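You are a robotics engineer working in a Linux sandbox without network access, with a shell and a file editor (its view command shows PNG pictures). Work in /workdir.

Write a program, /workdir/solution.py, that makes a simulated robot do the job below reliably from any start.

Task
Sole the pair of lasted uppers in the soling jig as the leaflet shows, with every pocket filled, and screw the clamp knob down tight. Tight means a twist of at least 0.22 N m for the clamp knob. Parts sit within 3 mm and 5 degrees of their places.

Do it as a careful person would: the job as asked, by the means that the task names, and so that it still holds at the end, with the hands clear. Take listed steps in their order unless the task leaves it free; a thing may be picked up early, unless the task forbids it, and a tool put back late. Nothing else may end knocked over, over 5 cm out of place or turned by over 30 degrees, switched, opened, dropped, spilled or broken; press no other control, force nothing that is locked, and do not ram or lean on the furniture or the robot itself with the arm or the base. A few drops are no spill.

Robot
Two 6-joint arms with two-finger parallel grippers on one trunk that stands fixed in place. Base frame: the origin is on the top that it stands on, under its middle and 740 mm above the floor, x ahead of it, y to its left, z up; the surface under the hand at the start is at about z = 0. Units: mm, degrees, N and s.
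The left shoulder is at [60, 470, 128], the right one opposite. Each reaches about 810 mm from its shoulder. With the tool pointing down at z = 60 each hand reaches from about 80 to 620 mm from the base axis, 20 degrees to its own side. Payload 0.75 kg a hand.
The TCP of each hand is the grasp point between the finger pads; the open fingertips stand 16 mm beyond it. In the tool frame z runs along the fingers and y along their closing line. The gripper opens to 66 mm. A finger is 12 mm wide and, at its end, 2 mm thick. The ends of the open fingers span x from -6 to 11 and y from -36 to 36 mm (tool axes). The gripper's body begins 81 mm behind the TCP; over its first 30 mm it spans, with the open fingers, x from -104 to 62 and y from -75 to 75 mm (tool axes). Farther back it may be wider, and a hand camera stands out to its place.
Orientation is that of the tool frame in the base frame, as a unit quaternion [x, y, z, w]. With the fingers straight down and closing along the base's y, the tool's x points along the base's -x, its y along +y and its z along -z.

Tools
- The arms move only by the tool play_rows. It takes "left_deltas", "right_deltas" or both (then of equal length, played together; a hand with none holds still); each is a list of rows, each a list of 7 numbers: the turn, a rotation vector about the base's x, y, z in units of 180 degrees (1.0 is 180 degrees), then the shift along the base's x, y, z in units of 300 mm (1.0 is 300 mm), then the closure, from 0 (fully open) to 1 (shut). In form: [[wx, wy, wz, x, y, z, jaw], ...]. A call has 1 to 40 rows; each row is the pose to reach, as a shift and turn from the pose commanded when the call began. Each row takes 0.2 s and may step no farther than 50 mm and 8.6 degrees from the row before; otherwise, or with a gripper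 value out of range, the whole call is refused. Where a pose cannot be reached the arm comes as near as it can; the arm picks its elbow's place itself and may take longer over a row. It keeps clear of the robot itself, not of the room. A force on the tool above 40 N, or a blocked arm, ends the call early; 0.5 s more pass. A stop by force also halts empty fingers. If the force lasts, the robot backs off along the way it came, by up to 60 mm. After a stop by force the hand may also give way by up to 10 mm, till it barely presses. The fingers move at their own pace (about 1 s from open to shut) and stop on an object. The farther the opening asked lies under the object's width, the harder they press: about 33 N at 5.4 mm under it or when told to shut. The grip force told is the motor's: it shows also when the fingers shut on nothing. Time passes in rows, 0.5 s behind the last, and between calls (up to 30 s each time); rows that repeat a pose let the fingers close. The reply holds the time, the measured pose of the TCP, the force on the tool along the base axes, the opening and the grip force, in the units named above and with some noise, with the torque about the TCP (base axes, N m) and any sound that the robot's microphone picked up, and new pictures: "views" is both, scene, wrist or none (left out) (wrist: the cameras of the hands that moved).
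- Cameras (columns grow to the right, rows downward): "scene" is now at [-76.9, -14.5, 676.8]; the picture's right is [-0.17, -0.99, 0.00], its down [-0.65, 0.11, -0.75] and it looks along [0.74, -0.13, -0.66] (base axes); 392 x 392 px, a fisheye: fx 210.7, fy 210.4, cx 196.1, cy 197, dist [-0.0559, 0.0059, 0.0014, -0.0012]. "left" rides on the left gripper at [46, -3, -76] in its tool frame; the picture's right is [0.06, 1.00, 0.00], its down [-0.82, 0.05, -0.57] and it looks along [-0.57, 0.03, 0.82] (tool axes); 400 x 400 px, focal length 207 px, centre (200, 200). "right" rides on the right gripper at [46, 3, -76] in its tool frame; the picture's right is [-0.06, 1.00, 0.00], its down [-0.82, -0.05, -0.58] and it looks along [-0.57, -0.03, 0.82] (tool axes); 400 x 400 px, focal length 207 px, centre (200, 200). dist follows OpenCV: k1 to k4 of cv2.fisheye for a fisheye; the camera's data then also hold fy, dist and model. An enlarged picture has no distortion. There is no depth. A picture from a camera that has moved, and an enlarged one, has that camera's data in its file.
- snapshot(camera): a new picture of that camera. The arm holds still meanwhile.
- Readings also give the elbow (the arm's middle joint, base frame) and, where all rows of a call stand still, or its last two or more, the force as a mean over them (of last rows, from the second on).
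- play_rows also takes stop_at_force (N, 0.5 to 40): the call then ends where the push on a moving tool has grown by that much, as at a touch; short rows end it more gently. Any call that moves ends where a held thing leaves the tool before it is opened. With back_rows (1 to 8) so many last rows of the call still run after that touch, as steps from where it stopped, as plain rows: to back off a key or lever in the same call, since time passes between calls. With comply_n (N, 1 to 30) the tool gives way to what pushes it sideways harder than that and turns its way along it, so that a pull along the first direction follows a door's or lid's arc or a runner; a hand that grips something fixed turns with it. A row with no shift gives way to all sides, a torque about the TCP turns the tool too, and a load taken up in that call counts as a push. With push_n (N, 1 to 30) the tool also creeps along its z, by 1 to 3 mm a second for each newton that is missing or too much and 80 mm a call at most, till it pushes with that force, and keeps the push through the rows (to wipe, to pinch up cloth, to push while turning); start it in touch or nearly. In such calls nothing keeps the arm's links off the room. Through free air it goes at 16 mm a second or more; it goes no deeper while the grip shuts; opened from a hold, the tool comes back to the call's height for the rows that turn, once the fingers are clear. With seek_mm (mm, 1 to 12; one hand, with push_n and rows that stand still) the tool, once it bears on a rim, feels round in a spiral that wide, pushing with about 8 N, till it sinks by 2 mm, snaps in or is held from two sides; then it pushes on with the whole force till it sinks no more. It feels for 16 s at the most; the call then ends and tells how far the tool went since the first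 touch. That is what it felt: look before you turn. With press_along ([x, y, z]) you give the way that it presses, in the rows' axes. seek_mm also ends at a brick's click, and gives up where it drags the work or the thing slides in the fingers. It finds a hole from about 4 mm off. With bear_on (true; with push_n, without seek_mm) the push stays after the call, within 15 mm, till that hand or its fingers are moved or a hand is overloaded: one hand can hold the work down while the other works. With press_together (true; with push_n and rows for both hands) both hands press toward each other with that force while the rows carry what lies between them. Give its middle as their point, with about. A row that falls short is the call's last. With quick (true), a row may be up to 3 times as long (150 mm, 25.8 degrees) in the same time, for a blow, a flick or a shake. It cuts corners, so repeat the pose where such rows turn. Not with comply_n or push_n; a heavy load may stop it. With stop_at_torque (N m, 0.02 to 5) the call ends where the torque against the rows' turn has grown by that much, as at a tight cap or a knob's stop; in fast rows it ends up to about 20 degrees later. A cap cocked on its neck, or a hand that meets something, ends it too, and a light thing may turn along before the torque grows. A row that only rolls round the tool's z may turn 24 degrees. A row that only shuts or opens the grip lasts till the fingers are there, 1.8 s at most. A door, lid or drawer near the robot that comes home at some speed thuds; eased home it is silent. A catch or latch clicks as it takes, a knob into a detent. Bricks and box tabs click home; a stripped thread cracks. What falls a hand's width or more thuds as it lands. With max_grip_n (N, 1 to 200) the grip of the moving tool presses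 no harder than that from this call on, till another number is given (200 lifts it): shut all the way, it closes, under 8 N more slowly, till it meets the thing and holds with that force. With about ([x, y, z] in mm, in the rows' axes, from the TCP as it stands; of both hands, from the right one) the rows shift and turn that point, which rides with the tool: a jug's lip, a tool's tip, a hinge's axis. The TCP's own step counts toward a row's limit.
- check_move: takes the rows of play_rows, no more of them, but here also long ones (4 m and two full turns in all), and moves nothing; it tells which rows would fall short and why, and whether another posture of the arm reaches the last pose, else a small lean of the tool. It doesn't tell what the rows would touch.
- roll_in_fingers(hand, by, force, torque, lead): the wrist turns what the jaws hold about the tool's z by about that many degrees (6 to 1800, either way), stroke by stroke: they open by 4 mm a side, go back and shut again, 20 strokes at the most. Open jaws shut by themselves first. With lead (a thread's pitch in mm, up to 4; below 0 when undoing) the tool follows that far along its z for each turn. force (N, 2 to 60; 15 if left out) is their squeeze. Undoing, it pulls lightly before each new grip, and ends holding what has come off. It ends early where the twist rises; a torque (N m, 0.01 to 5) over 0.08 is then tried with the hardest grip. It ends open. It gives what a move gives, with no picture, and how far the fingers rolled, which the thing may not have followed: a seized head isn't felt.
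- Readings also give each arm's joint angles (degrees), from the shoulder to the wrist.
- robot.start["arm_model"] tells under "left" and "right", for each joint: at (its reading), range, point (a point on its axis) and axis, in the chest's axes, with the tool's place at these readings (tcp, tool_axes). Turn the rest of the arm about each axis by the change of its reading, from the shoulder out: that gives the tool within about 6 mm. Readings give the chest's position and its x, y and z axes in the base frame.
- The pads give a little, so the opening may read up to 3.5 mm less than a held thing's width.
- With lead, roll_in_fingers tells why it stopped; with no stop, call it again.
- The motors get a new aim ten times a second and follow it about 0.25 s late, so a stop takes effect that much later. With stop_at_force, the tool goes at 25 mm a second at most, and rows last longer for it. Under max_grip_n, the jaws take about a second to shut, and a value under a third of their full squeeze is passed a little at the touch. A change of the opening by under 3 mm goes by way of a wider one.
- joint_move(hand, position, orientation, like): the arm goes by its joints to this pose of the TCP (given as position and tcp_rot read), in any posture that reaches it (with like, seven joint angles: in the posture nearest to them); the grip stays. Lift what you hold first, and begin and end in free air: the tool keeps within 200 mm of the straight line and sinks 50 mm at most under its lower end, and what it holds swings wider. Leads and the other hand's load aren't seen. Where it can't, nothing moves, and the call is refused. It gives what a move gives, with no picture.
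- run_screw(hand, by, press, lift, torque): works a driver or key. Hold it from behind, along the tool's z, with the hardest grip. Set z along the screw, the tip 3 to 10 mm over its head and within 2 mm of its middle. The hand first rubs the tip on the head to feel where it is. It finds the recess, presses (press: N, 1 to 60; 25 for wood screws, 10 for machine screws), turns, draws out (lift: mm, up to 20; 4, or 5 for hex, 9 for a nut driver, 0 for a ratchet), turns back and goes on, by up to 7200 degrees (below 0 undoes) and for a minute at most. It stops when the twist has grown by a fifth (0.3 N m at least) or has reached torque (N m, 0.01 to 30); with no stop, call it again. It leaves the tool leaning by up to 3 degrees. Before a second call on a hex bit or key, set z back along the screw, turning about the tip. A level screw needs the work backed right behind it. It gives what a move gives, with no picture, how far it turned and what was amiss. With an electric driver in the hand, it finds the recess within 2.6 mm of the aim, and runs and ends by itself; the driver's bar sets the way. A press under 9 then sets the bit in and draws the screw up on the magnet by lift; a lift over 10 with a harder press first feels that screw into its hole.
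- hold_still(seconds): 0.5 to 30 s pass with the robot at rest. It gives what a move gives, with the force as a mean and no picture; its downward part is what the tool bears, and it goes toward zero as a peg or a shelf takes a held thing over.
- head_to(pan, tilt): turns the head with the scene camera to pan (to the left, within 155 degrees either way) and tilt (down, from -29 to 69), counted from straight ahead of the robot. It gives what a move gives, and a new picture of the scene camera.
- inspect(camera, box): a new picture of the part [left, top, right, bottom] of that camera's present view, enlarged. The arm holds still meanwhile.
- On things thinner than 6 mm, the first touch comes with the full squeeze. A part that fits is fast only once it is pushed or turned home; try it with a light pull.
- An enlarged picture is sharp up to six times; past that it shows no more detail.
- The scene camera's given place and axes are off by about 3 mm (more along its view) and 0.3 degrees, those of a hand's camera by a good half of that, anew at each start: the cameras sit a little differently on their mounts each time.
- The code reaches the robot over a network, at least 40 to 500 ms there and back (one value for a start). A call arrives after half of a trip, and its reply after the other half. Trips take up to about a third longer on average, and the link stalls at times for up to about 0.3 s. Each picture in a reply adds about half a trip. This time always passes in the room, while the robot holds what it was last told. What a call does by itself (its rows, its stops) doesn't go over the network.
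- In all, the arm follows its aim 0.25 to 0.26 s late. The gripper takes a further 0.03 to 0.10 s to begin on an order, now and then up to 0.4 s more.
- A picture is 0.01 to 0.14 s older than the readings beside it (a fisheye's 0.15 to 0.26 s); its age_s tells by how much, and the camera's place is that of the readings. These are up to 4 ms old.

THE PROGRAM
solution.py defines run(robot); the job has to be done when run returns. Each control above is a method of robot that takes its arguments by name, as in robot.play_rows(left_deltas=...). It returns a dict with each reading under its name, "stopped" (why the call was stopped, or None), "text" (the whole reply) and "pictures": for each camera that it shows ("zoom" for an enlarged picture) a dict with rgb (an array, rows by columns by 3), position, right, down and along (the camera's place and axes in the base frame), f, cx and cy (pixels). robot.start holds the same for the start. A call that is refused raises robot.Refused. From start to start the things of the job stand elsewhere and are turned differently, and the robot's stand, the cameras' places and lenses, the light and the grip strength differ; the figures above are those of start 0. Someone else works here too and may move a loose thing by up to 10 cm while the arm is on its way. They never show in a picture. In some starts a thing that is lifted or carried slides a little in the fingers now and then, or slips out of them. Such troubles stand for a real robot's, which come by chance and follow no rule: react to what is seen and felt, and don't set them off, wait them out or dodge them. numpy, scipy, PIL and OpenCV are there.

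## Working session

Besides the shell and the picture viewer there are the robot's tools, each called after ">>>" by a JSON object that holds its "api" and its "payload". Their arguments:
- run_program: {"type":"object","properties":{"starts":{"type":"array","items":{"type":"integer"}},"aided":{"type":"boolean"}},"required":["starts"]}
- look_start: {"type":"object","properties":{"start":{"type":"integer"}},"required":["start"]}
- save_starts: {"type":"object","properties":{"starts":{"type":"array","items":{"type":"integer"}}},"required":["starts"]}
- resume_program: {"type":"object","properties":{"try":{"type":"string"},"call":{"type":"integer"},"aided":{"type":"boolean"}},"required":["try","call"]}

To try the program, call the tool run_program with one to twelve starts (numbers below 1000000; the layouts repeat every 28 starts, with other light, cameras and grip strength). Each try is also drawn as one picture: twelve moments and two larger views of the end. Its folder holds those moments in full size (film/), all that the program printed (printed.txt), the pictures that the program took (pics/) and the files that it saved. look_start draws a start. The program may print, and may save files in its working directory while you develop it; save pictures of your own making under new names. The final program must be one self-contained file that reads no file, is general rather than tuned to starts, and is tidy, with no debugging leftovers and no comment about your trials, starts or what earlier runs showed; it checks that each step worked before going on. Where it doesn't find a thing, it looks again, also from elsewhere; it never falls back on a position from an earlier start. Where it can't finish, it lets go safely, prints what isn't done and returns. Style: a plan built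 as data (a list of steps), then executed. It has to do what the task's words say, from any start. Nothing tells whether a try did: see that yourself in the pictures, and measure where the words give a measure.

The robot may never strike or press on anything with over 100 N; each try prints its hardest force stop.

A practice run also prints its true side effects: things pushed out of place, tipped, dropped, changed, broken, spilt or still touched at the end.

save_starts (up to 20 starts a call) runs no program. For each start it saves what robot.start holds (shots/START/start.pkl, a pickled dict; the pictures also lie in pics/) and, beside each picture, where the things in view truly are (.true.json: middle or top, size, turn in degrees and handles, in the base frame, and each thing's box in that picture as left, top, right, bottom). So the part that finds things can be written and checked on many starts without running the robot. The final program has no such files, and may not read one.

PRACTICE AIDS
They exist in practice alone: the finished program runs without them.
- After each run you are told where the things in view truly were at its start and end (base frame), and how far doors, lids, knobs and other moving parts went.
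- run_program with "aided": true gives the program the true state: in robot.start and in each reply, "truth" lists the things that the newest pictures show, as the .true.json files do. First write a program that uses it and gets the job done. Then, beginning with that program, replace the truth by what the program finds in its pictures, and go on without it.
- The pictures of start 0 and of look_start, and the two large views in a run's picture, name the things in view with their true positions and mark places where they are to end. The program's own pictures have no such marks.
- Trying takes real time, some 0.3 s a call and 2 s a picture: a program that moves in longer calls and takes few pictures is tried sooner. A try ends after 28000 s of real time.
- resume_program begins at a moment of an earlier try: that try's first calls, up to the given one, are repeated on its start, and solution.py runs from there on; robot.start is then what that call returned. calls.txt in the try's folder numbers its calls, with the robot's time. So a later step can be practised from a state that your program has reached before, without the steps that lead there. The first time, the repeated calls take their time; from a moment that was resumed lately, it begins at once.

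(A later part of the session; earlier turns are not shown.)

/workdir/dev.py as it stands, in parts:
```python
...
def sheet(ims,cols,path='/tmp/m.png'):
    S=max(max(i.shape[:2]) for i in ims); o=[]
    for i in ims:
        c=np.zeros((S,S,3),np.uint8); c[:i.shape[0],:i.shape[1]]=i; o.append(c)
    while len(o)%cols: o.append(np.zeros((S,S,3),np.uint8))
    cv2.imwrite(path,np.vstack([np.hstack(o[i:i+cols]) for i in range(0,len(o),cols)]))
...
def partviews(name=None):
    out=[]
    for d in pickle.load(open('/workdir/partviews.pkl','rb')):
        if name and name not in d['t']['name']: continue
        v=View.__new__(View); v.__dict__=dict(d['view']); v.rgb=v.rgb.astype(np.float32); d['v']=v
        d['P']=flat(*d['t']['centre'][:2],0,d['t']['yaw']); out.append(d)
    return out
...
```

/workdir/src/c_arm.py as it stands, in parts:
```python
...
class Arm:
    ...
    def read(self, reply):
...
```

```bash
cd /workdir && cat src/c_arm.py src/d_shapes.py
```

```text
# ---------------------------------------------------------------- the arms

DOWN = turn('y', 180)
FULL_GAP = 66.0
CAMERA_MOUNT = {'left': twist([46.78, -2.82, -75.81, -28.09, -26.41, 83.66]),
                'right': twist([46.60, 2.91, -76.05, -26.84, -28.53, 90.24])}


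class Trouble(Exception):
    """A step did not go as it should."""


class Arm:
    """One arm: its kinematics, the estimate of its errors, and moves that make up for joint friction."""

    UPPER_ARM, BEND, FOREARM, HAND = 305.85, 11.23, 300.0, 199.8
    SAG = np.array([0.0, 0.175, 0.13, 0.6, 0.4, 0.0])
    FRICTION = np.array([0.11, 1.12, 0.25, 0.14, 0.15, 0.17])
    ERROR_SPREAD = [1.5, 1.0, 1.0, 4.0, 4.0, 4.0, 9.0, 5.0, 5.0, 0.5, 0.5, 0.3, 0.06, 0.06, 0.4, 0.4]
    MOUNT_SPREAD = [1.2, 1.2, 3.0, 0.2, 0.2, 0.2]
    DRIFT_SPREAD = [0.4, 0.4, 0.4, 0.08, 0.08, 0.08]

    def __init__(self, robot, side, belief):
        self.robot, self.side, self.belief = robot, side, belief
        model = robot.start['arm_model'][side]
        self.shoulder = np.array(model['point'][1]) + np.round(robot.start['chest position'])
        self.sense = np.array([-1, 1, 1, -1, 1, -1.0]) if model['axis'][0][2] < 0 else np.ones(6)
        self.limits = np.array(model['range'])[[0, 1, 3, 4, 5, 6]]
        self.groups = [side + ' errors', side + ' drift', side + ' mount']
        for group, spread in zip(self.groups, (self.ERROR_SPREAD, self.DRIFT_SPREAD, self.MOUNT_SPREAD)):
            belief.reset(group, spread)
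        self.heading, self.bias = np.zeros(6), np.zeros(6)
        self.closure, self.synced = 0.0, False
        self.read(robot.start)
        self.aim = self.last_look = self.joints
        self.told_mount = inv(self.forward(self.joints)) @ View(robot.start['pictures'][side]).given

    # kinematics

    def frames(self, joints):
        """The elbow, the wrist and the tool, without errors."""
        q = joints * self.sense
        waist = pose(self.shoulder) @ turn('z', q[0])
        elbow = waist @ turn('y', q[1] + self.BEND) @ shift(z=self.UPPER_ARM)
        wrist = elbow @ turn('y', q[2] - self.BEND) @ shift(z=self.FOREARM) @ turn('z', q[3])
        return elbow, wrist, wrist @ turn('y', q[4]) @ turn('z', q[5]) @ shift(z=self.HAND)

    def forward(self, joints):
        return self.frames(joints)[2]

    def inverse(self, T):
        wrist = T[:3, 3] - T[:3, 2] * self.HAND - self.shoulder
        far, a, b = norm(wrist), self.UPPER_ARM, self.FOREARM
        if not 60 < far < a + b - 0.5:
            return None
        waist = np.degrees(np.arctan2(wrist[1], wrist[0]))
        slope = np.degrees(np.arctan2(norm(wrist[:2]), wrist[2]))
        upper = slope - np.degrees(np.arccos((a * a + far * far - b * b) / (2 * a * far)))
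        fore = slope + np.degrees(np.arccos((b * b + far * far - a * a) / (2 * b * far)))
        M = (turn('z', waist) @ turn('y', fore)).T[:3, :3] @ T[:3, :3]
        hand = np.degrees([np.arctan2(M[1, 2], M[0, 2]), np.arccos(np.clip(M[2, 2], -1, 1)), np.arctan2(M[2, 1], -M[2, 0])])
        return np.r_[waist, upper - self.BEND, fore - upper + self.BEND, hand] * self.sense

    def gravity(self, joints):
        """Roughly the torque (N m) that the arm's weight puts on each joint."""
        elbow, wrist, tool = self.frames(joints)
        e, w = elbow[:3, 3], wrist[:3, 3]
        hand = w + 80 * tool[:3, 2]
        levers = [0.52 * (e - self.shoulder) + 0.7 * ((e + w) / 2 - self.shoulder) + 0.9 * (hand - self.shoulder),
                  0.35 * (w - e) + 0.9 * (hand - e), 0.9 * (hand - w), 0.9 * (hand - w)]
        axes = [elbow[:3, 1], elbow[:3, 1], wrist[:3, 2], wrist[:3, 1]]
        torques = [9.81e-3 * (lever[0] * axis[1] - lever[1] * axis[0]) for lever, axis in zip(levers, axes)]
        return np.r_[0, torques, 0] * self.sense

    def _errors(self, joints, values):
        errors = values[self.groups[0]]
        offsets = errors[:6] + np.r_[0, errors[12:], 0] * self.gravity(joints)
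        return offsets, pose(self.shoulder) @ twist(errors[6:12]) @ pose(-self.shoulder), twist(values[self.groups[1]])

    def tool(self, values=None, joints=None):
        """Where the tool truly is, as far as known."""
        joints = self.joints if joints is None else joints
        offsets, base, drift = self._errors(joints, values or self.belief)
        return base @ self.forward(joints + offsets) @ drift

    def mount(self, values=None):
        return CAMERA_MOUNT[self.side] @ twist((values or self.belief)[self.groups[2]])

    def solve(self, T):
        """The joint readings that truly put the tool at T, or None."""
        _, base, drift = self._errors(self.joints, self.belief)
        joints = self.inverse(inv(base) @ T @ inv(drift))
        return None if joints is None else joints - self._errors(joints, self.belief)[0]

    def slack(self, joints):
        """How many degrees these joints keep from their limits and from a straight elbow or wrist."""
        if joints is None:
            return -99.0
        inside = np.minimum(joints - self.limits[:, 0], self.limits[:, 1] - joints).min()
        return min(inside - 4, joints[2] - self.BEND - 10, joints[4] - 10, 100 - abs(joints[3]))

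    # readings

    def read(self, reply):
        side = self.side
        joints = np.array(reply[side + '_joint angles'])[[0, 1, 3, 4, 5, 6]]
        told = pose(reply[side + '_position'], Rotation.from_quat(reply[side + '_tcp_rot']).as_matrix())
        weights = 1 / np.array([0.12, 0.12, 0.12, 0.1, 0.1, 0.1])
        miss = [untwist(inv(told) @ self.forward(joints + step)) * weights for step in np.vstack([np.zeros(6), np.eye(6) * 0.1])]
        J = (np.array(miss[1:]) - miss[0]).T / 0.1
        self.joints = joints - np.linalg.solve(J.T @ J + np.eye(6) / 0.05 ** 2, J.T @ miss[0])
        self.gap, self.grip = reply[side + '_finger_gap'], reply[side + '_finger_force']
        self.force = np.array(reply.get(side + '_mean force', reply[side + '_wrist_force']))
        self.reply = reply

    # moves

    def _aims(self, path):
        """What to command so that the joints follow this path in spite of sag and friction."""
        before, aims = self.joints, []
        for joints in path:
            moving = np.abs(joints - before) > 0.12
            self.heading = np.where(moving, np.sign(joints - before), self.heading)
            before = np.where(moving, joints, before)
            aims.append(joints - self._lag(joints))
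        return aims

    def _lag(self, joints):
        return self.SAG * self.gravity(joints) - self.FRICTION * self.heading + self.bias

    def _rows(self, aims):
        """Poses along these joint aims, close enough together for rows."""
        poses, before = [], self.aim
        for aim in aims:
            step = untwist(inv(self.forward(before)) @ self.forward(aim))
            count = int(max(norm(step[:3]) / 45, norm(step[3:]) / 8)) + 1
            poses += [before + (aim - before) * (k + 1) / count for k in range(count)]
            before = aim
        return poses

    def send(self, aims, **options):
        """Play joint aims as rows. Tells why it stopped early, or None."""
        aims = self._rows(aims)
        for first in range(0, len(aims), 40):
            chunk, start = aims[first:first + 40], self.forward(self.aim)
            rows = []
            for T in map(self.forward, chunk):
                rows.append([*(untwist(T @ inv(start))[3:] / 180), *((T[:3, 3] - start[:3, 3]) / 300), self.closure])
            extra = options if first + 40 >= len(aims) else {k: v for k, v in options.items() if k != 'views'}
            self.read(self.robot.play_rows(**{self.side + '_deltas': np.array(rows).tolist()}, **extra))
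            self.aim = chunk[-1]
            if self.reply['stopped']:
                self.aim, self.synced = self.joints, False
                return self.reply['stopped']
        return None

    def follow(self, path, learn=True, **options):
        """Go through these joint readings."""
        stopped = self.send(self._aims(path), **options)
        if learn and not stopped:
            self.bias += np.clip(0.5 * (self.joints - self.aim - self._lag(self.joints)), -0.3, 0.3)
        return stopped

    def jump(self, joints):
        """Go by the joints, in free air; this also makes the commanded pose known."""
        aim = self._aims([joints])[0]
        T = self.forward(aim)
        like = np.insert(aim, 2, 0.0).tolist()
        self.read(self.robot.joint_move(hand=self.side, position=T[:3, 3].tolist(), like=like,
                                        orientation=Rotation.from_matrix(T[:3, :3]).as_quat().tolist()))
        self.aim, self.synced = aim, True

    def line(self, goal, step=25.0):
        """The joints along the straight way to a true pose."""
        start = self.tool()
        way, spin = goal[:3, 3] - start[:3, 3], untwist(goal @ inv(start))[3:]
        count = int(max(norm(way) / step, norm(spin) / 6)) + 1
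        shares = np.arange(1, count + 1) / count
        path = [self.solve(pose(start[:3, 3] + s * way, (twist([0, 0, 0, *(s * spin)]) @ start)[:3, :3])) for s in shares]
        if any(joints is None for joints in path):
            raise Trouble('the pose is out of reach')
        return path

    def go(self, goal, step=25.0, **options):
        return self.follow(self.line(goal, step), **options)

    def settle(self, goal, across=0.6, upright=1.5, tries=6):
        """Creep toward a true pose till the tool is that near to it."""
        for _ in range(tries):
            miss = self.tool()[:3, 3] - goal[:3, 3]
            if norm(miss[:2]) <= across and abs(miss[2]) <= upright:
                break
            self.go(goal, 4.0)

    # pictures

    def view(self, box=None):
        """A picture of the hand's camera, or an enlarged part of it, with the joints and the gap that go with it."""
        if box is None:
            view = View(self.robot.snapshot(camera=self.side)['pictures'][self.side])
        else:
            view = View(self.robot.inspect(camera=self.side, box=[int(v) for v in box])['pictures']['zoom'])
        view.joints, view.gap = self.inverse(view.given @ inv(self.told_mount)), self.gap
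        view.joints = self.joints + wrap(view.joints - self.joints)
        kept = np.exp(-norm(view.joints - self.last_look) / 40)
        self.belief.fade(self.groups[1], kept, self.DRIFT_SPREAD)
        self.last_look = view.joints
        return view

    def camera(self, view, values=None):
        return self.tool(values, view.joints) @ self.mount(values)


# ---------------------------------------------------------------- what the fingers and the jig look like

DARK, BRIGHT = (1 / 3, 1 / 3, 1 / 3), (-1 / 3, -1 / 3, -1 / 3)
BLUE = (1.0, 0.2, -0.3)

FINGER_EDGE = np.array([[14.04, 14.82, -12], [8.41, 0.48, 17.67], [-1.23, -0.07, 16.27], [-21.52, 5.53, -40]])
FINGER_BLADE = np.array([[8.4, 0.3, 17.7], [-1.3, 0, 16.3], [8.4, 2, 17.7], [-1.3, 2, 16.3],
                         [-26, 6, -52], [-26, 26, -52], [18, 4, -37], [18, 24, -37]])
FINGER_ROOT = np.array([[x, y, z] for x, z in ((18, -37), (27, -43), (29, -54), (18, -80), (-26, -52), (-22, -80))
                        for y in (4.5, 27)])
FINGERS = {side: Shape(2.5).line((FINGER_EDGE * [1, side, 1])[::side], DARK, closed=False)
           .solid(FINGER_BLADE * [1, side, 1]).solid(FINGER_ROOT * [1, side, 1]) for side in (-1, 1)}

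PLATE_TOP = 12.0
STUD_X, STUD_RADIUS, STUD_TOP = -41.4, 3.8, 151.7
HEEL_ARC = np.array([[-59.6, 86.0], [-66.8, 83.5], [-75.2, 78.0], [-80.9, 69.5], [-82.0, 62.2],
                     [-80.8, 54.8], [-76.1, 47.2], [-67.9, 41.4], [-59.8, 38.2]])
TOE_ARC = np.array([[58.6, 26.8], [68.4, 29.1], [77.0, 33.8], [83.0, 40.3], [86.2, 47.8], [86.7, 55.4],
                    [85.9, 62.2], [82.3, 69.7], [75.5, 77.0], [69.1, 81.3], [61.2, 85.4]])
JIG_LETTERS = ([[10.9, 69.5], [-10.7, 69.4], [-11.1, 53.2], [-7.3, 53.4], [-7.3, 65.1], [10.9, 65.1]],
               [[9.2, -54.2], [-9.0, -54.1], [-9.3, -57.9], [-2.1, -57.9], [-2.7, -62.8], [-9.0, -66.8], [-10.5, -72.5],
                [-2.0, -66.5], [1.0, -69.5], [4.6, -70.3], [7.8, -68.7], [9.6, -64.5]])


def mirrored(outline):
    return (outline * [1, -1])[::-1]


def jig_shapes():
    arcs, plate, stud = Shape(), Shape(), Shape()
    for middle in (HEEL_ARC, TOE_ARC, mirrored(HEEL_ARC), mirrored(TOE_ARC)):
        along = unit(np.gradient(middle, axis=0))
        out = np.c_[along[:, 1], -along[:, 0]]
        for k in range(len(middle) - 1):
            m, n = middle[k:k + 2], out[k:k + 2]
            arcs.piece(np.vstack([prism(m + 4.16 * n, PLATE_TOP, PLATE_TOP + 5.86), prism(m - 4.16 * n, PLATE_TOP, PLATE_TOP + 4.16),
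                                  at_height(m - 2.46 * n, PLATE_TOP + 5.86)]), BLUE, group='arcs')
    plate.line(at_height(rectangle(207.7, 248.1), PLATE_TOP), DARK, True, 0.5)
    for x, y in rectangle(188, 228):
        plate.piece(prism(circle(4.83, 6, x, y), PLATE_TOP, PLATE_TOP + 1.5), DARK)
    for letter in JIG_LETTERS:
        plate.line(at_height(letter, PLATE_TOP), DARK)
    rod = prism(circle(STUD_RADIUS, 16, STUD_X), PLATE_TOP, STUD_TOP)
    return [arcs, plate, stud.piece(rod, DARK, True).solid(rod)]


JIG = jig_shapes()
```

```bash
cd /workdir && cat t_cal.py t_sur.py dev.py
```

```text
def fisheye_pixels(c, points):
    q = carry(inv(View(c).given), np.atleast_2d(points))
    K = np.array([[c['f'], 0, c['cx']], [0, c['fy'], c['cy']], [0, 0, 1.0]])
    return cv2.fisheye.projectPoints(q[None], np.zeros(3), np.zeros(3), K, np.array(c['dist'], float))[0][0]

def looking_at(arm, point, distance, R, ahead=12.0):
    R = R[:3, :3]
    ray = R @ [-np.sin(np.radians(ahead)), 0, np.cos(np.radians(ahead))]
    return pose(np.array(point) - distance * ray - R @ CAMERA_MOUNT[arm.side][:3, 3], R)

def hand_layout(arm, view, values):
    back = inv(arm.mount(values))
    return [(view, FINGERS[s], back @ shift(y=s * view.gap / 2), True) for s in (-1, 1)]

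def find_jig(robot):
    c = robot.head_to(pan=0, tilt=57)['pictures']['scene']
    u, v = fisheye_pixels(c, [390, 0, 10])[0]
    view = View(robot.inspect(camera='scene', box=[int(k) for k in (u - 55, v - 55, u + 55, v + 55)])['pictures']['zoom'])
    lay = lambda x: [(view, s, inv(view.given) @ flat(390 + x[0], x[1], 0, x[2]), True) for s in JIG]
    x, _ = max((coarse_fit(lay, np.array([0, 0, a], float), prior(80, 80, .01), 90) for a in (-8, -4, 0, 4, 8)), key=lambda r: r[1])
    fit = Fit(lay, x, prior(80, 80, 10), (8, 4, 2))
    print('jig', fit.x, fit.scores)
    return flat(390 + fit.x[0], fit.x[1], 0, fit.x[2])

def calibrate(arm, jig, keep):
    sg = 1 if arm.side == 'left' else -1
    b = arm.belief
    for k, (yaw, lean, lean_azimuth, distance) in enumerate([(0, 10, 0, 360), (0, 25, -60, 330), (80, 15, -100, 350), (60, 20, 20, 330), (-70, 10, -40, 350), (-130, 22, -30, 320), (-150, 15, -90, 340), (-50, 25, -120, 330)]):
        R = turn('z', sg * lean_azimuth) @ turn('y', -lean) @ turn('z', sg * (yaw - lean_azimuth)) @ DOWN
        T = looking_at(arm, carry(jig, [0, sg * 10, 10]), distance, R)
        q = arm.solve(T)
        if arm.slack(q) < 0: print('skip', k); continue
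        arm.jump(q); arm.read(arm.robot.hold_still(seconds=0.5)); view = arm.view()
        def lay(values):
            C = inv(arm.camera(view, values)) @ jig
            return [(view, s, C, True) for s in JIG] + hand_layout(arm, view, values)
        if k == 0:
            fit = b.fit(arm.groups[2:], lambda values: hand_layout(arm, view, values), (8, 4, 2)); b.accept(fit)
            fits = []
            for roll in (-4, 0, 4):
                b.mean[b.index[arm.groups[0]][5]] = roll
                fits.append((b.fit(arm.groups, lay, (10, 5, 3, 2), 36), roll))
            fit, roll = max(fits, key=lambda f: np.dot(f[0].scores, f[0].counts)); b.mean[b.index[arm.groups[0]][5]] = roll
        else:
            fit = b.fit(arm.groups, lay, (10, 5, 3, 2), 24)
        before = arm.tool(); b.accept(fit)
        print(arm.side, k, T[:3, 3].round(), np.round(fit.scores, 2), fit.counts, round(fit.surprise, 1), untwist(inv(before) @ arm.tool()).round(1))
        keep.append((arm.side, view))
    print(b[arm.groups[0]], b[arm.groups[2]], b.deviation(arm.groups[0]))
def run(robot):
    import pickle
    b=Belief(); arms={s:Arm(robot,s,b) for s in('left','right')}; SG={'left':1,'right':-1}; truth={}
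    for a in arms.values(): a.jump(a.solve(shift(230,SG[a.side]*560,330)@DOWN))
    for t in robot.start['truth']: truth[t['name'],tuple(t['centre'])]=t
    r=robot.head_to(pan=0,tilt=60); c=r['pictures']['scene']; pics=[]
    for x in(170,520):
        for y in(-370,0,370):
            px=fisheye_pixels(c,at_height(rectangle(370,390,x,y),0)); m=(px.min(0)+px.max(0))/2; h=(px.max(0)-px.min(0)).max()/2
            r=robot.inspect(camera='scene',box=[int(v) for v in(*(m-h),*(m+h))]); pics.append(r['pictures']['zoom'])
            for t in r.get('truth',[]): truth[t['name'],tuple(t['centre'])]=t
    pickle.dump(dict(scene=c,pics=pics,truth=list(truth.values())),open('log.pkl','wb'))
import pickle,glob,json,sys,time
for f in sorted(glob.glob('/workdir/src/*.py')):
    exec(compile(open(f).read(),f,'exec'))
np.set_printoptions(precision=2,suppress=True,linewidth=200)
def draw(view,items,scale=2):
    im=cv2.resize(np.clip(view.rgb[...,::-1],0,255).astype(np.uint8),None,fx=scale,fy=scale,interpolation=cv2.INTER_CUBIC)
    for px,col in items:
        for u in px: cv2.circle(im,tuple(np.round(((u+.5)*scale-.5)*16).astype(int)),14,col,-1,cv2.LINE_AA,4)
    return im
def sheet(ims,cols,path='/tmp/m.png'):
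    S=max(max(i.shape[:2]) for i in ims); o=[]
    for i in ims:
        c=np.zeros((S,S,3),np.uint8); c[:i.shape[0],:i.shape[1]]=i; o.append(c)
    while len(o)%cols: o.append(np.zeros((S,S,3),np.uint8))
    cv2.imwrite(path,np.vstack([np.hstack(o[i:i+cols]) for i in range(0,len(o),cols)]))
def reading(l,h): return pose(l[h+'_position'],Rotation.from_quat(l[h+'_tcp_rot']).as_matrix())
def drawfit(fit,view,scale=2):
    it=[]
    for e,(f,w) in zip(fit.edges,fit.picks):
        if e.view is view and len(e): it+=[(e.pixels[w>0.4],(0,255,0)),(e.pixels[w<=0.4],(0,0,255))]
    return draw(view,it,scale)
def bundle(build,th,th0,ths,obs,reaches=(4,3,2,2),verbose=True,spacing=3.0):
    """build(th)->dict name->Shape. obs: dicts with x, info, layout(x,shapes)."""
    th=np.array(th,float); n=len(th); Pth=np.diag(1/np.square(ths))
    for reach in reaches:
        S=build(th); names={id(s):k for k,s in S.items()}
        dS=[build(th+0.01*e) for e in np.eye(n)]
        D={k:np.stack([(d[k].points-S[k].points)/0.01 for d in dS],2) for k in S}
        data=[]
        for o in obs:
            lo=lambda x:o['layout'](x,S); lay=lo(o['x']); E=edges_in(lay,spacing); tr=[l for l in lay if l[3]]
            Jx=np.einsum('nk,nkj->nj',np.vstack([e.normals for e in E]),linearise(lo,o['x'],E)); Jt=[]
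            for e,(v,s,T,_) in zip(E,tr):
                if not len(e): continue
                e.scan(reach+1)
                G=np.stack([(e.offsets(T,e.points+0.01*a)-e.offsets(T))/0.01 for a in np.eye(3)],1)
                if id(s) in names:
                    d=D[names[id(s)]]; dP=d[e.first]*(1-e.share[...,None])+d[e.second]*e.share[...,None]; Jt.append(np.einsum('nk,nkj->nj',G,dP))
                else: Jt.append(np.zeros((len(e),n)))
            E=[e for e in E if len(e)]
            if not E: continue
            data.append(dict(o=o,E=E,Jx=Jx,Jt=np.vstack(Jt),dx=np.zeros(len(o['x'])),cuts=np.cumsum([len(e) for e in E])[:-1],tw=np.concatenate([e.weights for e in E])))
        dt=np.zeros(n)
        for spread in np.geomspace(reach*0.6,max(0.7,reach*0.2),5):
            H=Pth.copy(); g=-Pth@(th-th0); 
            for d in data:
                off=d['Jx']@d['dx']+d['Jt']@dt
                pk=[e.choose(a,spread) for e,a in zip(d['E'],np.split(off,d['cuts']))]
                f,w=(np.concatenate(c) for c in zip(*pk)); d['res']=f-off; d['w']=w; w=w*d['tw']; o=d['o']
                o['edges'],o['picks']=d['E'],pk
                A=(d['Jx'].T*w)@d['Jx']+o['info']; B=(d['Jx'].T*w)@d['Jt']; a=(d['Jx'].T*w)@f-o['info']@o['x']
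                d['Ai']=np.linalg.inv(A); d['B']=B; d['a']=a
                H+=(d['Jt'].T*w)@d['Jt']-B.T@d['Ai']@B; g+=(d['Jt'].T*w)@f-B.T@d['Ai']@a
            dt=np.linalg.solve(H,g)
            for d in data: d['dx']=d['Ai']@(d['a']-d['B']@dt)
        th=th+dt
        for d in data: d['o']['x']=d['o']['x']+d['dx']; d['o']['score']=d['w'].mean()
        r=np.concatenate([d['res'] for d in data]); w=np.concatenate([d['w'] for d in data])
        if verbose: print('reach',reach,'rms',np.sqrt((w*r*r).sum()/w.sum()).round(3),'score',w.mean().round(3),'step',np.abs(dt).max().round(2),flush=True)
    return th,np.sqrt(np.diag(np.linalg.inv(H)))
class O:
    def __init__(s,o): s.edges,s.picks=o['edges'],o['picks']
def partviews(name=None):
    out=[]
    for d in pickle.load(open('/workdir/partviews.pkl','rb')):
        if name and name not in d['t']['name']: continue
        v=View.__new__(View); v.__dict__=dict(d['view']); v.rgb=v.rgb.astype(np.float32); d['v']=v
        d['P']=flat(*d['t']['centre'][:2],0,d['t']['yaw']); out.append(d)
    return out
def rectify(v,C,z,L=180,W=80,k=6):
    X,Y=np.meshgrid((np.arange(L*k)+.5)/k-L/2,W/2-(np.arange(W*k)+.5)/k)
    px=v.pixels(carry(C,np.c_[X.ravel(),Y.ravel(),np.full(X.size,z)])).reshape(*X.shape,2).astype(np.float32)
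    im=np.clip(cv2.remap(v.rgb,px,None,cv2.INTER_CUBIC)[...,::-1],0,255).astype(np.uint8).copy()
    for x in range(-(L//20)*10,L//2+1,10):
        for y in range(-(W//20)*10,W//2+1,10): cv2.circle(im,(int((x+L/2)*k),int((W/2-y)*k)),3 if x==0 or y==0 else 1,(0,255,255),-1)
    return im
```

```bash
cd /workdir && cat m_parts.py m_upper.py m_cams.py mont.py; python - <<'E'
import pickle,numpy as np
np.set_printoptions(precision=2,suppress=True,linewidth=200)
for n in 'pad light shank cap bar knob midsole outsole upper'.split():
    print(n,pickle.load(open(f'model_{n}.pkl','rb')))
E
```

```text
exec(open('dev.py').read())
from scipy.interpolate import CubicSpline
MAGENTA=(-0.8,1.0,-0.2); TEAL=(1,-0.7,-0.3); ORANGE=(-0.7,0,0.7); GREEN=(0.6,-1,0.4); RED=(-1,0.5,0.5); YELLOW=(-0.4,-0.3,0.7)
def oval(l,w,e,n=24,x=0,y=0):
    a=np.arange(n)*2*np.pi/n; return np.c_[x+l/2*np.sign(np.cos(a))*np.abs(np.cos(a))**(2/e),y+w/2*np.sign(np.sin(a))*np.abs(np.sin(a))**(2/e)]
raw=np.array([(45,143),(55,112),(85,85),(140,60),(225,35),(380,15),(490,3),(530,3),(580,13),(680,50),(750,87),(795,120),(817,155),(823,190),(815,225),(790,255),(750,278),(690,293),(640,295),(500,280),(400,268),(230,246),(150,226),(85,200),(55,172)],float)
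raw=np.c_[(raw[:,0]-425)/5-1.8,(175-raw[:,1])/5-6.6][::-1]
def resample(P,n):
    P=np.vstack([P,P[:1]]); s=np.r_[0,np.cumsum(norm(np.diff(P,axis=0))**.5)]; c=CubicSpline(s,P,bc_type='periodic'); t=np.linspace(0,s[-1],2000); Q=c(t)
    d=np.diff(Q,axis=0); ang=np.unwrap(np.arctan2(d[:,1],d[:,0])); m=np.r_[0,np.cumsum(norm(d)/25+np.abs(np.gradient(ang))*1.0)]
    return c(np.interp(np.arange(n)*m[-1]/n,m,t))
BASE=resample(raw,36); NRM=grown(BASE,1)-BASE
def fitmodel(name,P,make,reaches=(8,6,4,3,2,2),show=(),start=None,skip=()):
    D=[d for i,d in enumerate(partviews(name)) if i not in skip]; inst=sorted({(d['s'],d['t']['name'],tuple(d['t']['centre'])) for d in D})
    keys=list(P); th0=np.concatenate([np.ravel(P[k][0]) for k in keys]).astype(float); ths=np.concatenate([np.ones(np.size(P[k][0]))*np.ravel(P[k][1]) for k in keys]); n=len(th0)
    def parse(t):
        o={};i=0
        for k in keys: m=np.size(P[k][0]); o[k]=t[i:i+m].reshape(np.shape(P[k][0])) if np.ndim(P[k][0]) else t[i]; i+=m
        return o
    S0={m:make(parse(th0),m) for m in(1,-1)}; X=[]
    for I in inst:
        d=[d for d in D if (d['s'],d['t']['name'],tuple(d['t']['centre']))==I][0]; m=-1 if 'right' in I[1] else 1
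        lo=lambda x:[(d['v'],s,inv(d['cam'])@d['P']@flat(x[0],x[1],0,x[2]),True) for s in S0[m]]
        x,_=coarse_fit(lo,np.zeros(3),prior(10,10,.1),40); X.append([x[0],x[1],0,0])
    th=np.r_[th0,np.ravel(X)]; thp=th.copy(); ths=np.r_[ths,np.tile([3,3,2,1.5],len(inst))]
    def build(t):
        p=parse(t); S={}
        for i,I in enumerate(inst):
            x=t[n+4*i:n+4*i+4]
            for k,s in enumerate(make(p,-1 if 'right' in I[1] else 1)): s.points=carry(flat(x[0],x[1],x[3],x[2]),s.points); s.solids=[]; S[i,k]=s
        return S
    obs=[]
    for d in D:
        i=inst.index((d['s'],d['t']['name'],tuple(d['t']['centre']))); W=inv(d['cam'])@d['P']; v=d['v']; Mi=inv(CAMERA_MOUNT[d['side']])
        obs.append(dict(x=np.zeros(6),v=v,info=prior([.5]*3,[.12]*3),layout=lambda x,S,i=i,W=W,v=v,Mi=Mi:[(v,S[k],twist(x)@W,True) for k in S if k[0]==i]+[(v,FINGERS[s],Mi@shift(y=33*s),False) for s in(-1,1)]))
    th,sd=bundle(build,th,thp,ths,obs,reaches,verbose=False,spacing=4)
    p=parse(th); e=parse(sd)
    for k in keys: print(k,np.round(p[k],2).tolist(),'+-',np.round(np.max(e[k]),2))
    print('inst',th[n:].reshape(-1,4).round(1).tolist()); print('scores',[round(float(o.get("score",0)),2) for o in obs]); print('cam shift',np.sqrt(np.mean([o['x']**2 for o in obs],0)))
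    pickle.dump(p,open(f'model_{name}.pkl','wb'))
    if show: sheet([drawfit(O(obs[i]),obs[i]['v'],1.25) for i in show],min(3,len(show)))
    return p
def mir(o,m): return o if m>0 else mirrored(o)
def midsole(p,m):
    o=BASE+NRM*p['d'][:,None]; s=Shape(); H=p['H']; b=p['bed']
    for c in p['round']: s.line(at_height(mir(circle(p['r'],20,*c),m),b),DARK)
    s.line(at_height(mir(rectangle(*p['light']),m),b),DARK).line(at_height(mir(rectangle(*p['shank']),m),b),DARK)
    s.line(at_height(mir(grown(o,-p['rim']),m),H),DARK).line(at_height(mir(o,m),H),BRIGHT)
    return [s]
def outsole(p,m):
    o=BASE+NRM*p['d'][:,None]; s=Shape()
    s.piece(prism(mir(o,m),p['low'],p['H']),MAGENTA).line(at_height(mir(grown(o,-p['rim']),m),p['H2']),DARK)
    return [s]
def box(look):
    def f(p,m):
        o=rectangle(p['l'],p['w']); return [Shape().piece(np.vstack([prism(o,p['c'],p['H']-p['c']),prism(grown(o,-p['c']),0,p['H'])]),look)]
    return f
def cap(p,m):
    o=oval(p['l'],p['w'],p['e']); return [Shape().piece(np.vstack([prism(o,0,p['H']-p['c']),at_height(grown(o,-p['c']),p['H'])]),RED)]
def pad(p,m):
    o=circle(p['r']); return [Shape().piece(np.vstack([prism(o,p['c'],p['H']-p['c']),prism(grown(o,-p['c']),0,p['H'])]),ORANGE)]
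def knob(p,m):
    return [Shape().piece(prism(circle(p['r']),0,p['H']),DARK).line(at_height(circle(p['h']),p['H']),DARK)]
def bar(p,m):
    return [box(YELLOW)(p,m)[0].line(at_height(circle(p['h']),p['H']-p['hc']),DARK)]
if __name__=='__main__':
  for w in sys.argv[1:]:
    print('==',w)
    if w=='midsole': fitmodel(w,dict(d=(np.zeros(36),1.),H=(23,3),bed=(17,3),rim=(3,1),r=(9.5,1),round=([[-53.8,0],[39.6,7.8],[39.4,-14.2]],[1,.01,1,1,1,1]),light=([20,28,-27.8,0],1),shank=([36,16,4.8,0],[1,1,1,.01])),midsole,show=(0,3,8,9,12,16))
    if w=='outsole': fitmodel(w,dict(d=(np.ones(36),1.),H=(9,2),H2=(9,2),low=(0,1),rim=(3,1)),outsole,show=(0,3,7,9,12,16))
    if w=='light': fitmodel(w,dict(l=(18,1),w=(26,1),H=(10,1),c=(.7,.5)),box(GREEN),(14,8,4,2,2))
    if w=='shank': fitmodel(w,dict(l=(34,1),w=(14,1),H=(10,1),c=(.7,.5)),box(BLUE),(14,8,4,2,2))
    if w=='pad': fitmodel(w,dict(r=(9,1),H=(10,1),c=(.7,.5)),pad,(14,8,4,2,2))
    if w=='cap': fitmodel(w,dict(l=(49,1),w=(28,1),e=(2.8,1),H=(18,1),c=(.7,.5)),cap,(14,8,4,2,2))
    if w=='knob': fitmodel(w,dict(r=(17.5,1),H=(18,1),h=(4,1)),knob,(14,8,4,2,2))
    if w=='bar': fitmodel(w,dict(l=(156,1),w=(28,1),H=(12,1),c=(.7,.5),h=(5,1),hc=(1,1)),bar,(14,8,4,2,2))
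exec(open('m_parts.py').read().split("if __name__")[0])
PINK=(-1,0.6,0.4)
pm=pickle.load(open('model_midsole.pkl','rb')); SOLE=BASE+NRM*pm['d'][:,None]
def m3(P,m): return P if m>0 else (P*[1,-1,1])[::-1]
def upper(p,m):
    o=oval(p['nl'],p['nw'],p['ne'],24,p['nx']); N=np.vstack([prism(o,48,p['H']-p['c']),at_height(grown(o,-p['c']),p['H'])])
    ring=oval(p['cl'],p['cw'],2.3,16,p['cx']); a=np.arange(16)*np.pi/8; z=p['cz'][0]+p['cz'][1]*np.cos(a)+p['cz'][2]*np.cos(2*a); r=p['cr']
    inner=np.c_[grown(ring,-r*.7),z+r*.7*0]
    C=np.vstack([np.c_[grown(ring,r*np.cos(t)),z+r*np.sin(t)] for t in np.radians([-60,-30,0,30,60,90])])
    neck=Shape(1).piece(N,TEAL,group='n').piece(inner,TEAL,group='n',weight=.3).solid(N)
    rest=Shape().piece(C,PINK,weight=.5)
    for k in('rear','front'): rest.line(m3(p[k],m),BRIGHT,closed=False)
    rest.line(m3(p['toe'],m),DARK,closed=False)
    B=np.vstack([at_height(grown(SOLE,p['o1']),p['z1']),at_height(SOLE+NRM*np.interp(np.arange(36),np.arange(0,36,3),p['o2'],period=36)[:,None],12),p['toe']+[0,0,1],C,p['rear'],p['front'],p['heel']])
    rest.piece(m3(B,m),DARK,weight=.5)
    return [neck,rest]
P=dict(nl=(39,2),nw=(20,2),ne=(2.8,.5),nx=(-46,3),H=(79,3),c=(1,.5),cl=(49,2),cw=(25,2),cx=(-48,2),cz=([48,2,4],3),cr=(3,.7),
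  rear=([[-16,17,38],[-12,10,48],[-10,0,52],[-12,-10,48],[-16,-17,38]],[3,1,3]*5),front=([[-4,-18,34],[0,-10,44],[2,0,48],[0,10,44],[-4,18,34]],[3,1,3]*5),
  toe=([[48,-22,16],[60,-21,17],[68,-16,18],[71,-8,18],[68,0,18],[60,7,17],[48,13,16]],2),o1=(-4.5,1),z1=(2,1),o2=(np.full(12,-4.5),1.5),heel=([[-73,0,28],[-62,14,28],[-62,-14,28]],2))
p=fitmodel('upper',P,upper,(16,12,8,6,4,3,2,2),show=(0,2,3,8,17,23))
exec(open('dev.py').read()); exec(open('t_cal.py').read())
out=[]
for s in(0,5):
    class R: start=pickle.load(open(f'shots/{s}/start.pkl','rb'))
    D=pickle.load(open(f'runs/011_start{s}/log.pkl','rb')); jig=D['jig']; b=Belief(); arms={h:Arm(R,h,b) for h in('left','right')}
    L=pickle.load(open(f'runs/007_start{s}/log.pkl','rb'))
    def prep(arm,v):
        v.joints=arm.inverse(v.given@inv(arm.told_mount)); v.gap=65.9
        b.fade(arm.groups[1],0,arm.DRIFT_SPREAD); return v
    for h,arm in arms.items():
        V=[View(l['pictures'][h]) for l in L if l['tag']=='cal_'+h]
        for k,v in enumerate(V):
            prep(arm,v)
            def lay(values):
                C=inv(arm.camera(v,values))@jig
                return [(v,s,C,True) for s in JIG]+hand_layout(arm,v,values)
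            if k==0:
                fit=b.fit(arm.groups[2:],lambda values:hand_layout(arm,v,values),(8,4,2),guesses=[{(arm.groups[2],2):z} for z in(-6,-3,0,3,6)]); b.accept(fit); print(fit.x,fit.scores)
                fit=b.fit(arm.groups,lay,(10,5,3,2),36,[{(arm.groups[0],5):r} for r in(-5,0,5)])
            else: fit=b.fit(arm.groups,lay,(10,5,3,2) if k<5 else (3,2),24 if k<5 else 0)
            b.accept(fit); print('%.2f/%.1f'%(fit.scores[0],fit.surprise),end=' ')
        print('\n',s,h,b[arm.groups[0]],b[arm.groups[2]])
    for d in D['data']:
        v=View.__new__(View); v.__dict__=d['view']; arm=arms[d['side']]; prep(arm,v)
        out.append(dict(s=s,t=d['t'],view=v.__dict__,cam=arm.camera(v),side=d['side']))
    if s==0:
        L=pickle.load(open('runs/005_start0/log.pkl','rb')); T={t['name']:t for t in json.load(open('shots/0/pics/000_scene.true.json'))['things']}
        T['clamp knob']=dict(name='clamp knob',centre=[225,-148,9],size=[36,36,18],yaw=78); T['press bar']=dict(name='press bar',centre=[575,-226,6],size=[156,28,12],yaw=-160)
        nm=dict(rout='right outsole',rmid='right midsole',rup='lasted right upper',knob='clamp knob',light='heel light',cap='press cap',bar='press bar')
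        for l in L:
            if l['tag'][:2]=='z_':
                v=prep(arms['right'],View(l['pictures']['zoom'])); v.rgb=v.rgb.astype(np.uint8); out.append(dict(s=s,t=T[nm[l['tag'][2:]]],view=v.__dict__,cam=arms['right'].camera(v),side='right'))
pickle.dump(out,open('partviews.pkl','wb')); print(len(out))
import sys, cv2, numpy as np
# usage: mont.py out cols scale files...
out, cols, sc = sys.argv[1], int(sys.argv[2]), float(sys.argv[3])
ims=[cv2.imread(f) for f in sys.argv[4:]]
S=int(400*sc)
o=[]
for f,im in zip(sys.argv[4:],ims):
    h,w=im.shape[:2]; k=S/max(h,w)
    t=cv2.resize(im,(int(w*k),int(h*k)),interpolation=cv2.INTER_CUBIC if k>1 else cv2.INTER_AREA)
    c=np.zeros((S,S,3),np.uint8); c[:t.shape[0],:t.shape[1]]=t
    cv2.putText(c,f.split('/')[-1][:-4],(3,12),0,0.45,(0,255,255),1)
    o.append(c)
while len(o)%cols: o.append(np.zeros((S,S,3),np.uint8))
cv2.imwrite(out,np.vstack([np.hstack(o[i:i+cols]) for i in range(0,len(o),cols)]))
pad {'r': np.float64(8.928128983953943), 'H': np.float64(10.000218830747157), 'c': np.float64(1.0449960543445291)}
light {'l': np.float64(17.785459773430908), 'w': np.float64(25.729782487048407), 'H': np.float64(9.999928448164697), 'c': np.float64(0.7337358580648689)}
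shank {'l': np.float64(33.83066001480824), 'w': np.float64(13.897016466645956), 'H': np.float64(10.000839094070052), 'c': np.float64(0.44433183027996825)}
cap {'l': np.float64(48.61597567450516), 'w': np.float64(28.294558776871526), 'e': np.float64(2.6698190320839914), 'H': np.float64(17.99880386165584), 'c': np.float64(1.5490299453130285)}
bar {'l': np.float64(154.0539191932548), 'w': np.float64(26.373929834292973), 'H': np.float64(11.692278910282075), 'c': np.float64(-0.5819994337599079), 'h': np.float64(4.708932188451234), 'hc': np.float64(1.5647703175502397)}
knob {'r': np.float64(18.164733895343176), 'H': np.float64(12.195322458955792), 'h': np.float64(4.437950073254602)}
midsole {'d': array([ 1.5 ,  2.14,  2.86,  2.39,  1.94,  1.41,  0.95,  0.71,  0.3 , -0.05, -0.57, -0.65,  0.11,  0.51,  0.83,  0.64,  0.87,  1.35,  2.03,  2.57,  2.93,  2.77,  2.03,  1.31,  0.36,  0.08,  0.08,
        0.07,  0.46,  1.06,  1.66,  2.63,  2.32,  1.5 ,  0.98,  0.79]), 'H': np.float64(22.79979199097425), 'bed': np.float64(16.974375473392016), 'rim': np.float64(3.1673003606756347), 'r': np.float64(9.550002806605054), 'sh': np.float64(6.614155692149407), 'fo': np.float64(3.0), 'low': np.float64(0.0), 'round': array([[-53.95,   0.  ],
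       [ 40.17,   8.16],
       [ 40.17, -14.11]]), 'light': array([ 19.13,  26.92, -28.08,   0.  ]), 'shank': array([34.92, 15.02,  4.79, -0.  ])}
outsole {'d': array([2.04, 2.62, 3.34, 2.88, 2.42, 2.07, 2.02, 2.14, 1.98, 1.69, 1.34, 1.41, 2.07, 2.21, 2.08, 1.62, 1.41, 1.72, 2.25, 2.67, 3.28, 3.11, 2.52, 1.87, 0.91, 0.72, 0.9 , 1.02, 1.23, 1.86, 2.72, 3.99,
       3.42, 2.39, 1.52, 1.36]), 'H': np.float64(8.518468743517975), 'H2': np.float64(6.593459867364057), 'low': np.float64(0.7959751311516844), 'rim': np.float64(2.713539426769707)}
upper {'nl': np.float64(38.55964732113822), 'nw': np.float64(18.371353527722427), 'ne': np.float64(2.8729408831936065), 'nx': np.float64(-44.52416291364202), 'H': np.float64(80.01121992160998), 'c': np.float64(1.624347510920685), 'cl': np.float64(49.80552746231127), 'cw': np.float64(25.115734958136322), 'cx': np.float64(-45.67629107864121), 'cz': array([53.23,  2.22,  5.3 ]), 'cr': np.float64(3.024233978485134), 'rear': array([[-16.91,  17.51,  43.97],
       [ -9.72,   8.58,  53.02],
       [ -8.04,  -0.06,  55.05],
       [ -9.97,  -9.02,  52.73],
       [-17.73, -17.51,  43.04]]), 'front': array([[ -2.66, -18.18,  38.65],
       [  3.51,  -9.69,  46.12],
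       [  5.11,  -0.05,  48.03],
       [  3.59,   9.21,  46.23],
       [ -2.58,  18.62,  39.38]]), 'toe': array([[ 49.77, -24.94,  10.67],
       [ 60.84, -20.84,  12.6 ],
       [ 68.48, -15.42,  12.78],
       [ 70.77,  -8.52,  12.61],
       [ 69.23,  -0.39,  12.53],
       [ 63.34,   6.18,  12.35],
       [ 52.79,  13.55,  12.01]]), 'o1': np.float64(-3.975350665500525), 'z1': np.float64(-2.263936492474846), 'o2': array([-1.48, -4.7 , -4.07, -3.82, -6.43, -7.66, -7.91, -5.93, -5.84, -5.31, -4.21, -2.09]), 'heel': array([[-73.,   0.,  28.],
       [-62.,  14.,  28.],
       [-62., -14.,  28.]])}
```

View /workdir/start0/pics/000_scene.png

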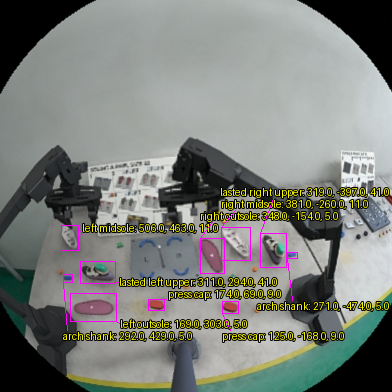

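```bash
cd /workdir && ls runs shots shots/0 shots/0/pics pics | head -80; python - <<'E'
import pickle
d=pickle.load(open('runs/012_start0/log.pkl','rb'))
for t in d['truth']: print(t)
print([ (p['rgb'].shape,p['f']) for p in d['pics']])
E
```

```text
pics:

runs:
002_start1
003_start0
004_start0
005_start0
006_start0
007_start0
007_start12
007_start5
008_start0
008_start5
009_start0
009_start5
010_start12
010_start5
011_start0
011_start5
012_start0
012_start10
012_start11
012_start13
012_start14
012_start17
012_start3
012_start5

shots:
0
1
10
11
12
13
14
15
16
17
18
19
2
3
4
5
6
7
8
9

shots/0:
pics
start.pkl

shots/0/pics:
000_left.json
000_left.png
000_left.true.json
000_right.json
000_right.png
000_right.true.json
000_scene.json
000_scene.png
000_scene.true.json
{'name': 'left outsole', 'centre': [169.0, 303.0, 5.0], 'size': [159.0, 61.0, 9.0], 'yaw': -84.0, 'tilt': 0, 'foot_top_z': [0.0, 9.0]}
{'name': 'left midsole', 'centre': [506.0, 463.0, 11.0], 'size': [159.0, 60.0, 23.0], 'yaw': 36.0, 'tilt': 0, 'foot_top_z': [0.0, 23.0]}
{'name': 'lasted left upper', 'centre': [311.0, 294.0, 41.0], 'size': [151.0, 51.0, 82.0], 'yaw': 77.0, 'tilt': 0, 'foot_top_z': [0.0, 82.0]}
{'name': 'cushion pad', 'centre': [191.0, -60.0, 5.0], 'size': [18.0, 18.0, 10.0], 'yaw': -138.0, 'tilt': 0, 'foot_top_z': [0.0, 10.0]}
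{'name': 'cushion pad', 'centre': [321.0, 474.0, 5.0], 'size': [18.0, 18.0, 10.0], 'yaw': -79.0, 'tilt': 0, 'foot_top_z': [0.0, 10.0]}
{'name': 'heel light', 'centre': [445.0, 204.0, 5.0], 'size': [18.0, 26.0, 10.0], 'yaw': 13.0, 'tilt': 0, 'foot_top_z': [0.0, 10.0]}
{'name': 'arch shank', 'centre': [292.0, 429.0, 5.0], 'size': [34.0, 14.0, 10.0], 'yaw': 92.0, 'tilt': 0, 'foot_top_z': [0.0, 10.0]}
{'name': 'press cap', 'centre': [174.0, 69.0, 9.0], 'size': [49.0, 28.0, 18.0], 'yaw': -106.0, 'tilt': 0, 'foot_top_z': [0.0, 18.0]}
{'name': 'right outsole', 'centre': [348.0, -154.0, 5.0], 'size': [160.0, 61.0, 9.0], 'yaw': 8.0, 'tilt': 0, 'foot_top_z': [0.0, 9.0]}
{'name': 'right midsole', 'centre': [381.0, -260.0, 11.0], 'size': [159.0, 60.0, 23.0], 'yaw': 15.0, 'tilt': 0, 'foot_top_z': [0.0, 23.0]}
{'name': 'lasted right upper', 'centre': [319.0, -397.0, 41.0], 'size': [151.0, 51.0, 82.0], 'yaw': -4.0, 'tilt': 0, 'foot_top_z': [0.0, 82.0]}
{'name': 'cushion pad', 'centre': [232.0, -40.0, 5.0], 'size': [18.0, 18.0, 10.0], 'yaw': -152.0, 'tilt': 0, 'foot_top_z': [0.0, 10.0]}
{'name': 'cushion pad', 'centre': [250.0, -296.0, 5.0], 'size': [18.0, 18.0, 10.0], 'yaw': 46.0, 'tilt': 0, 'foot_top_z': [0.0, 10.0]}
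{'name': 'heel light', 'centre': [233.0, -208.0, 5.0], 'size': [18.0, 26.0, 10.0], 'yaw': 122.0, 'tilt': 0, 'foot_top_z': [0.0, 10.0]}
{'name': 'arch shank', 'centre': [271.0, -474.0, 5.0], 'size': [34.0, 14.0, 10.0], 'yaw': -98.0, 'tilt': 0, 'foot_top_z': [0.0, 10.0]}
{'name': 'press cap', 'centre': [125.0, -168.0, 9.0], 'size': [49.0, 28.0, 18.0], 'yaw': 60.0, 'tilt': 0, 'foot_top_z': [0.0, 18.0]}
{'name': 'cushion pad', 'centre': [91.0, -254.0, 5.0], 'size': [18.0, 18.0, 10.0], 'yaw': 68.0, 'tilt': 0, 'foot_top_z': [0.0, 10.0]}
{'name': 'cushion pad', 'centre': [108.0, 130.0, 5.0], 'size': [18.0, 18.0, 10.0], 'yaw': 5.0, 'tilt': 0, 'foot_top_z': [0.0, 10.0]}
{'name': 'press bar', 'centre': [575.0, -226.0, 6.0], 'size': [156.0, 28.0, 12.0], 'yaw': -160.0, 'tilt': 0, 'foot_top_z': [0.0, 12.0]}
[((392, 392, 3), 524.1), ((392, 392, 3), 594.4), ((392, 392, 3), 519.6), ((392, 392, 3), 624.4), ((392, 392, 3), 717.3), ((392, 392, 3), 621.2)]
```

```bash
cd /workdir && python - <<'E'
exec(open('dev.py').read())
d=pickle.load(open('runs/012_start0/log.pkl','rb'))
ims=[p['rgb'][...,::-1].copy() for p in d['pics']]
sheet([ims[5],ims[4],ims[3],ims[2],ims[1],ims[0]],3)
D=partviews()
import collections
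print(collections.Counter(x['t']['name'] for x in D))
pick=[]
for n in ['right outsole','right midsole','lasted right upper','knob','light','cap','bar','shank']:
    dd=[x for x in D if n in x['t']['name']]
    pick.append(np.clip(dd[-1]['v'].rgb[...,::-1],0,255).astype(np.uint8))
sheet(pick,4,'/tmp/n.png')
E
```

```text
Counter({'lasted right upper': 14, 'heel light': 14, 'press cap': 14, 'right outsole': 14, 'cushion pad': 12, 'lasted left upper': 12, 'arch shank': 12, 'left midsole': 12, 'right midsole': 8, 'left outsole': 6, 'clamp knob': 2, 'press bar': 2})
```

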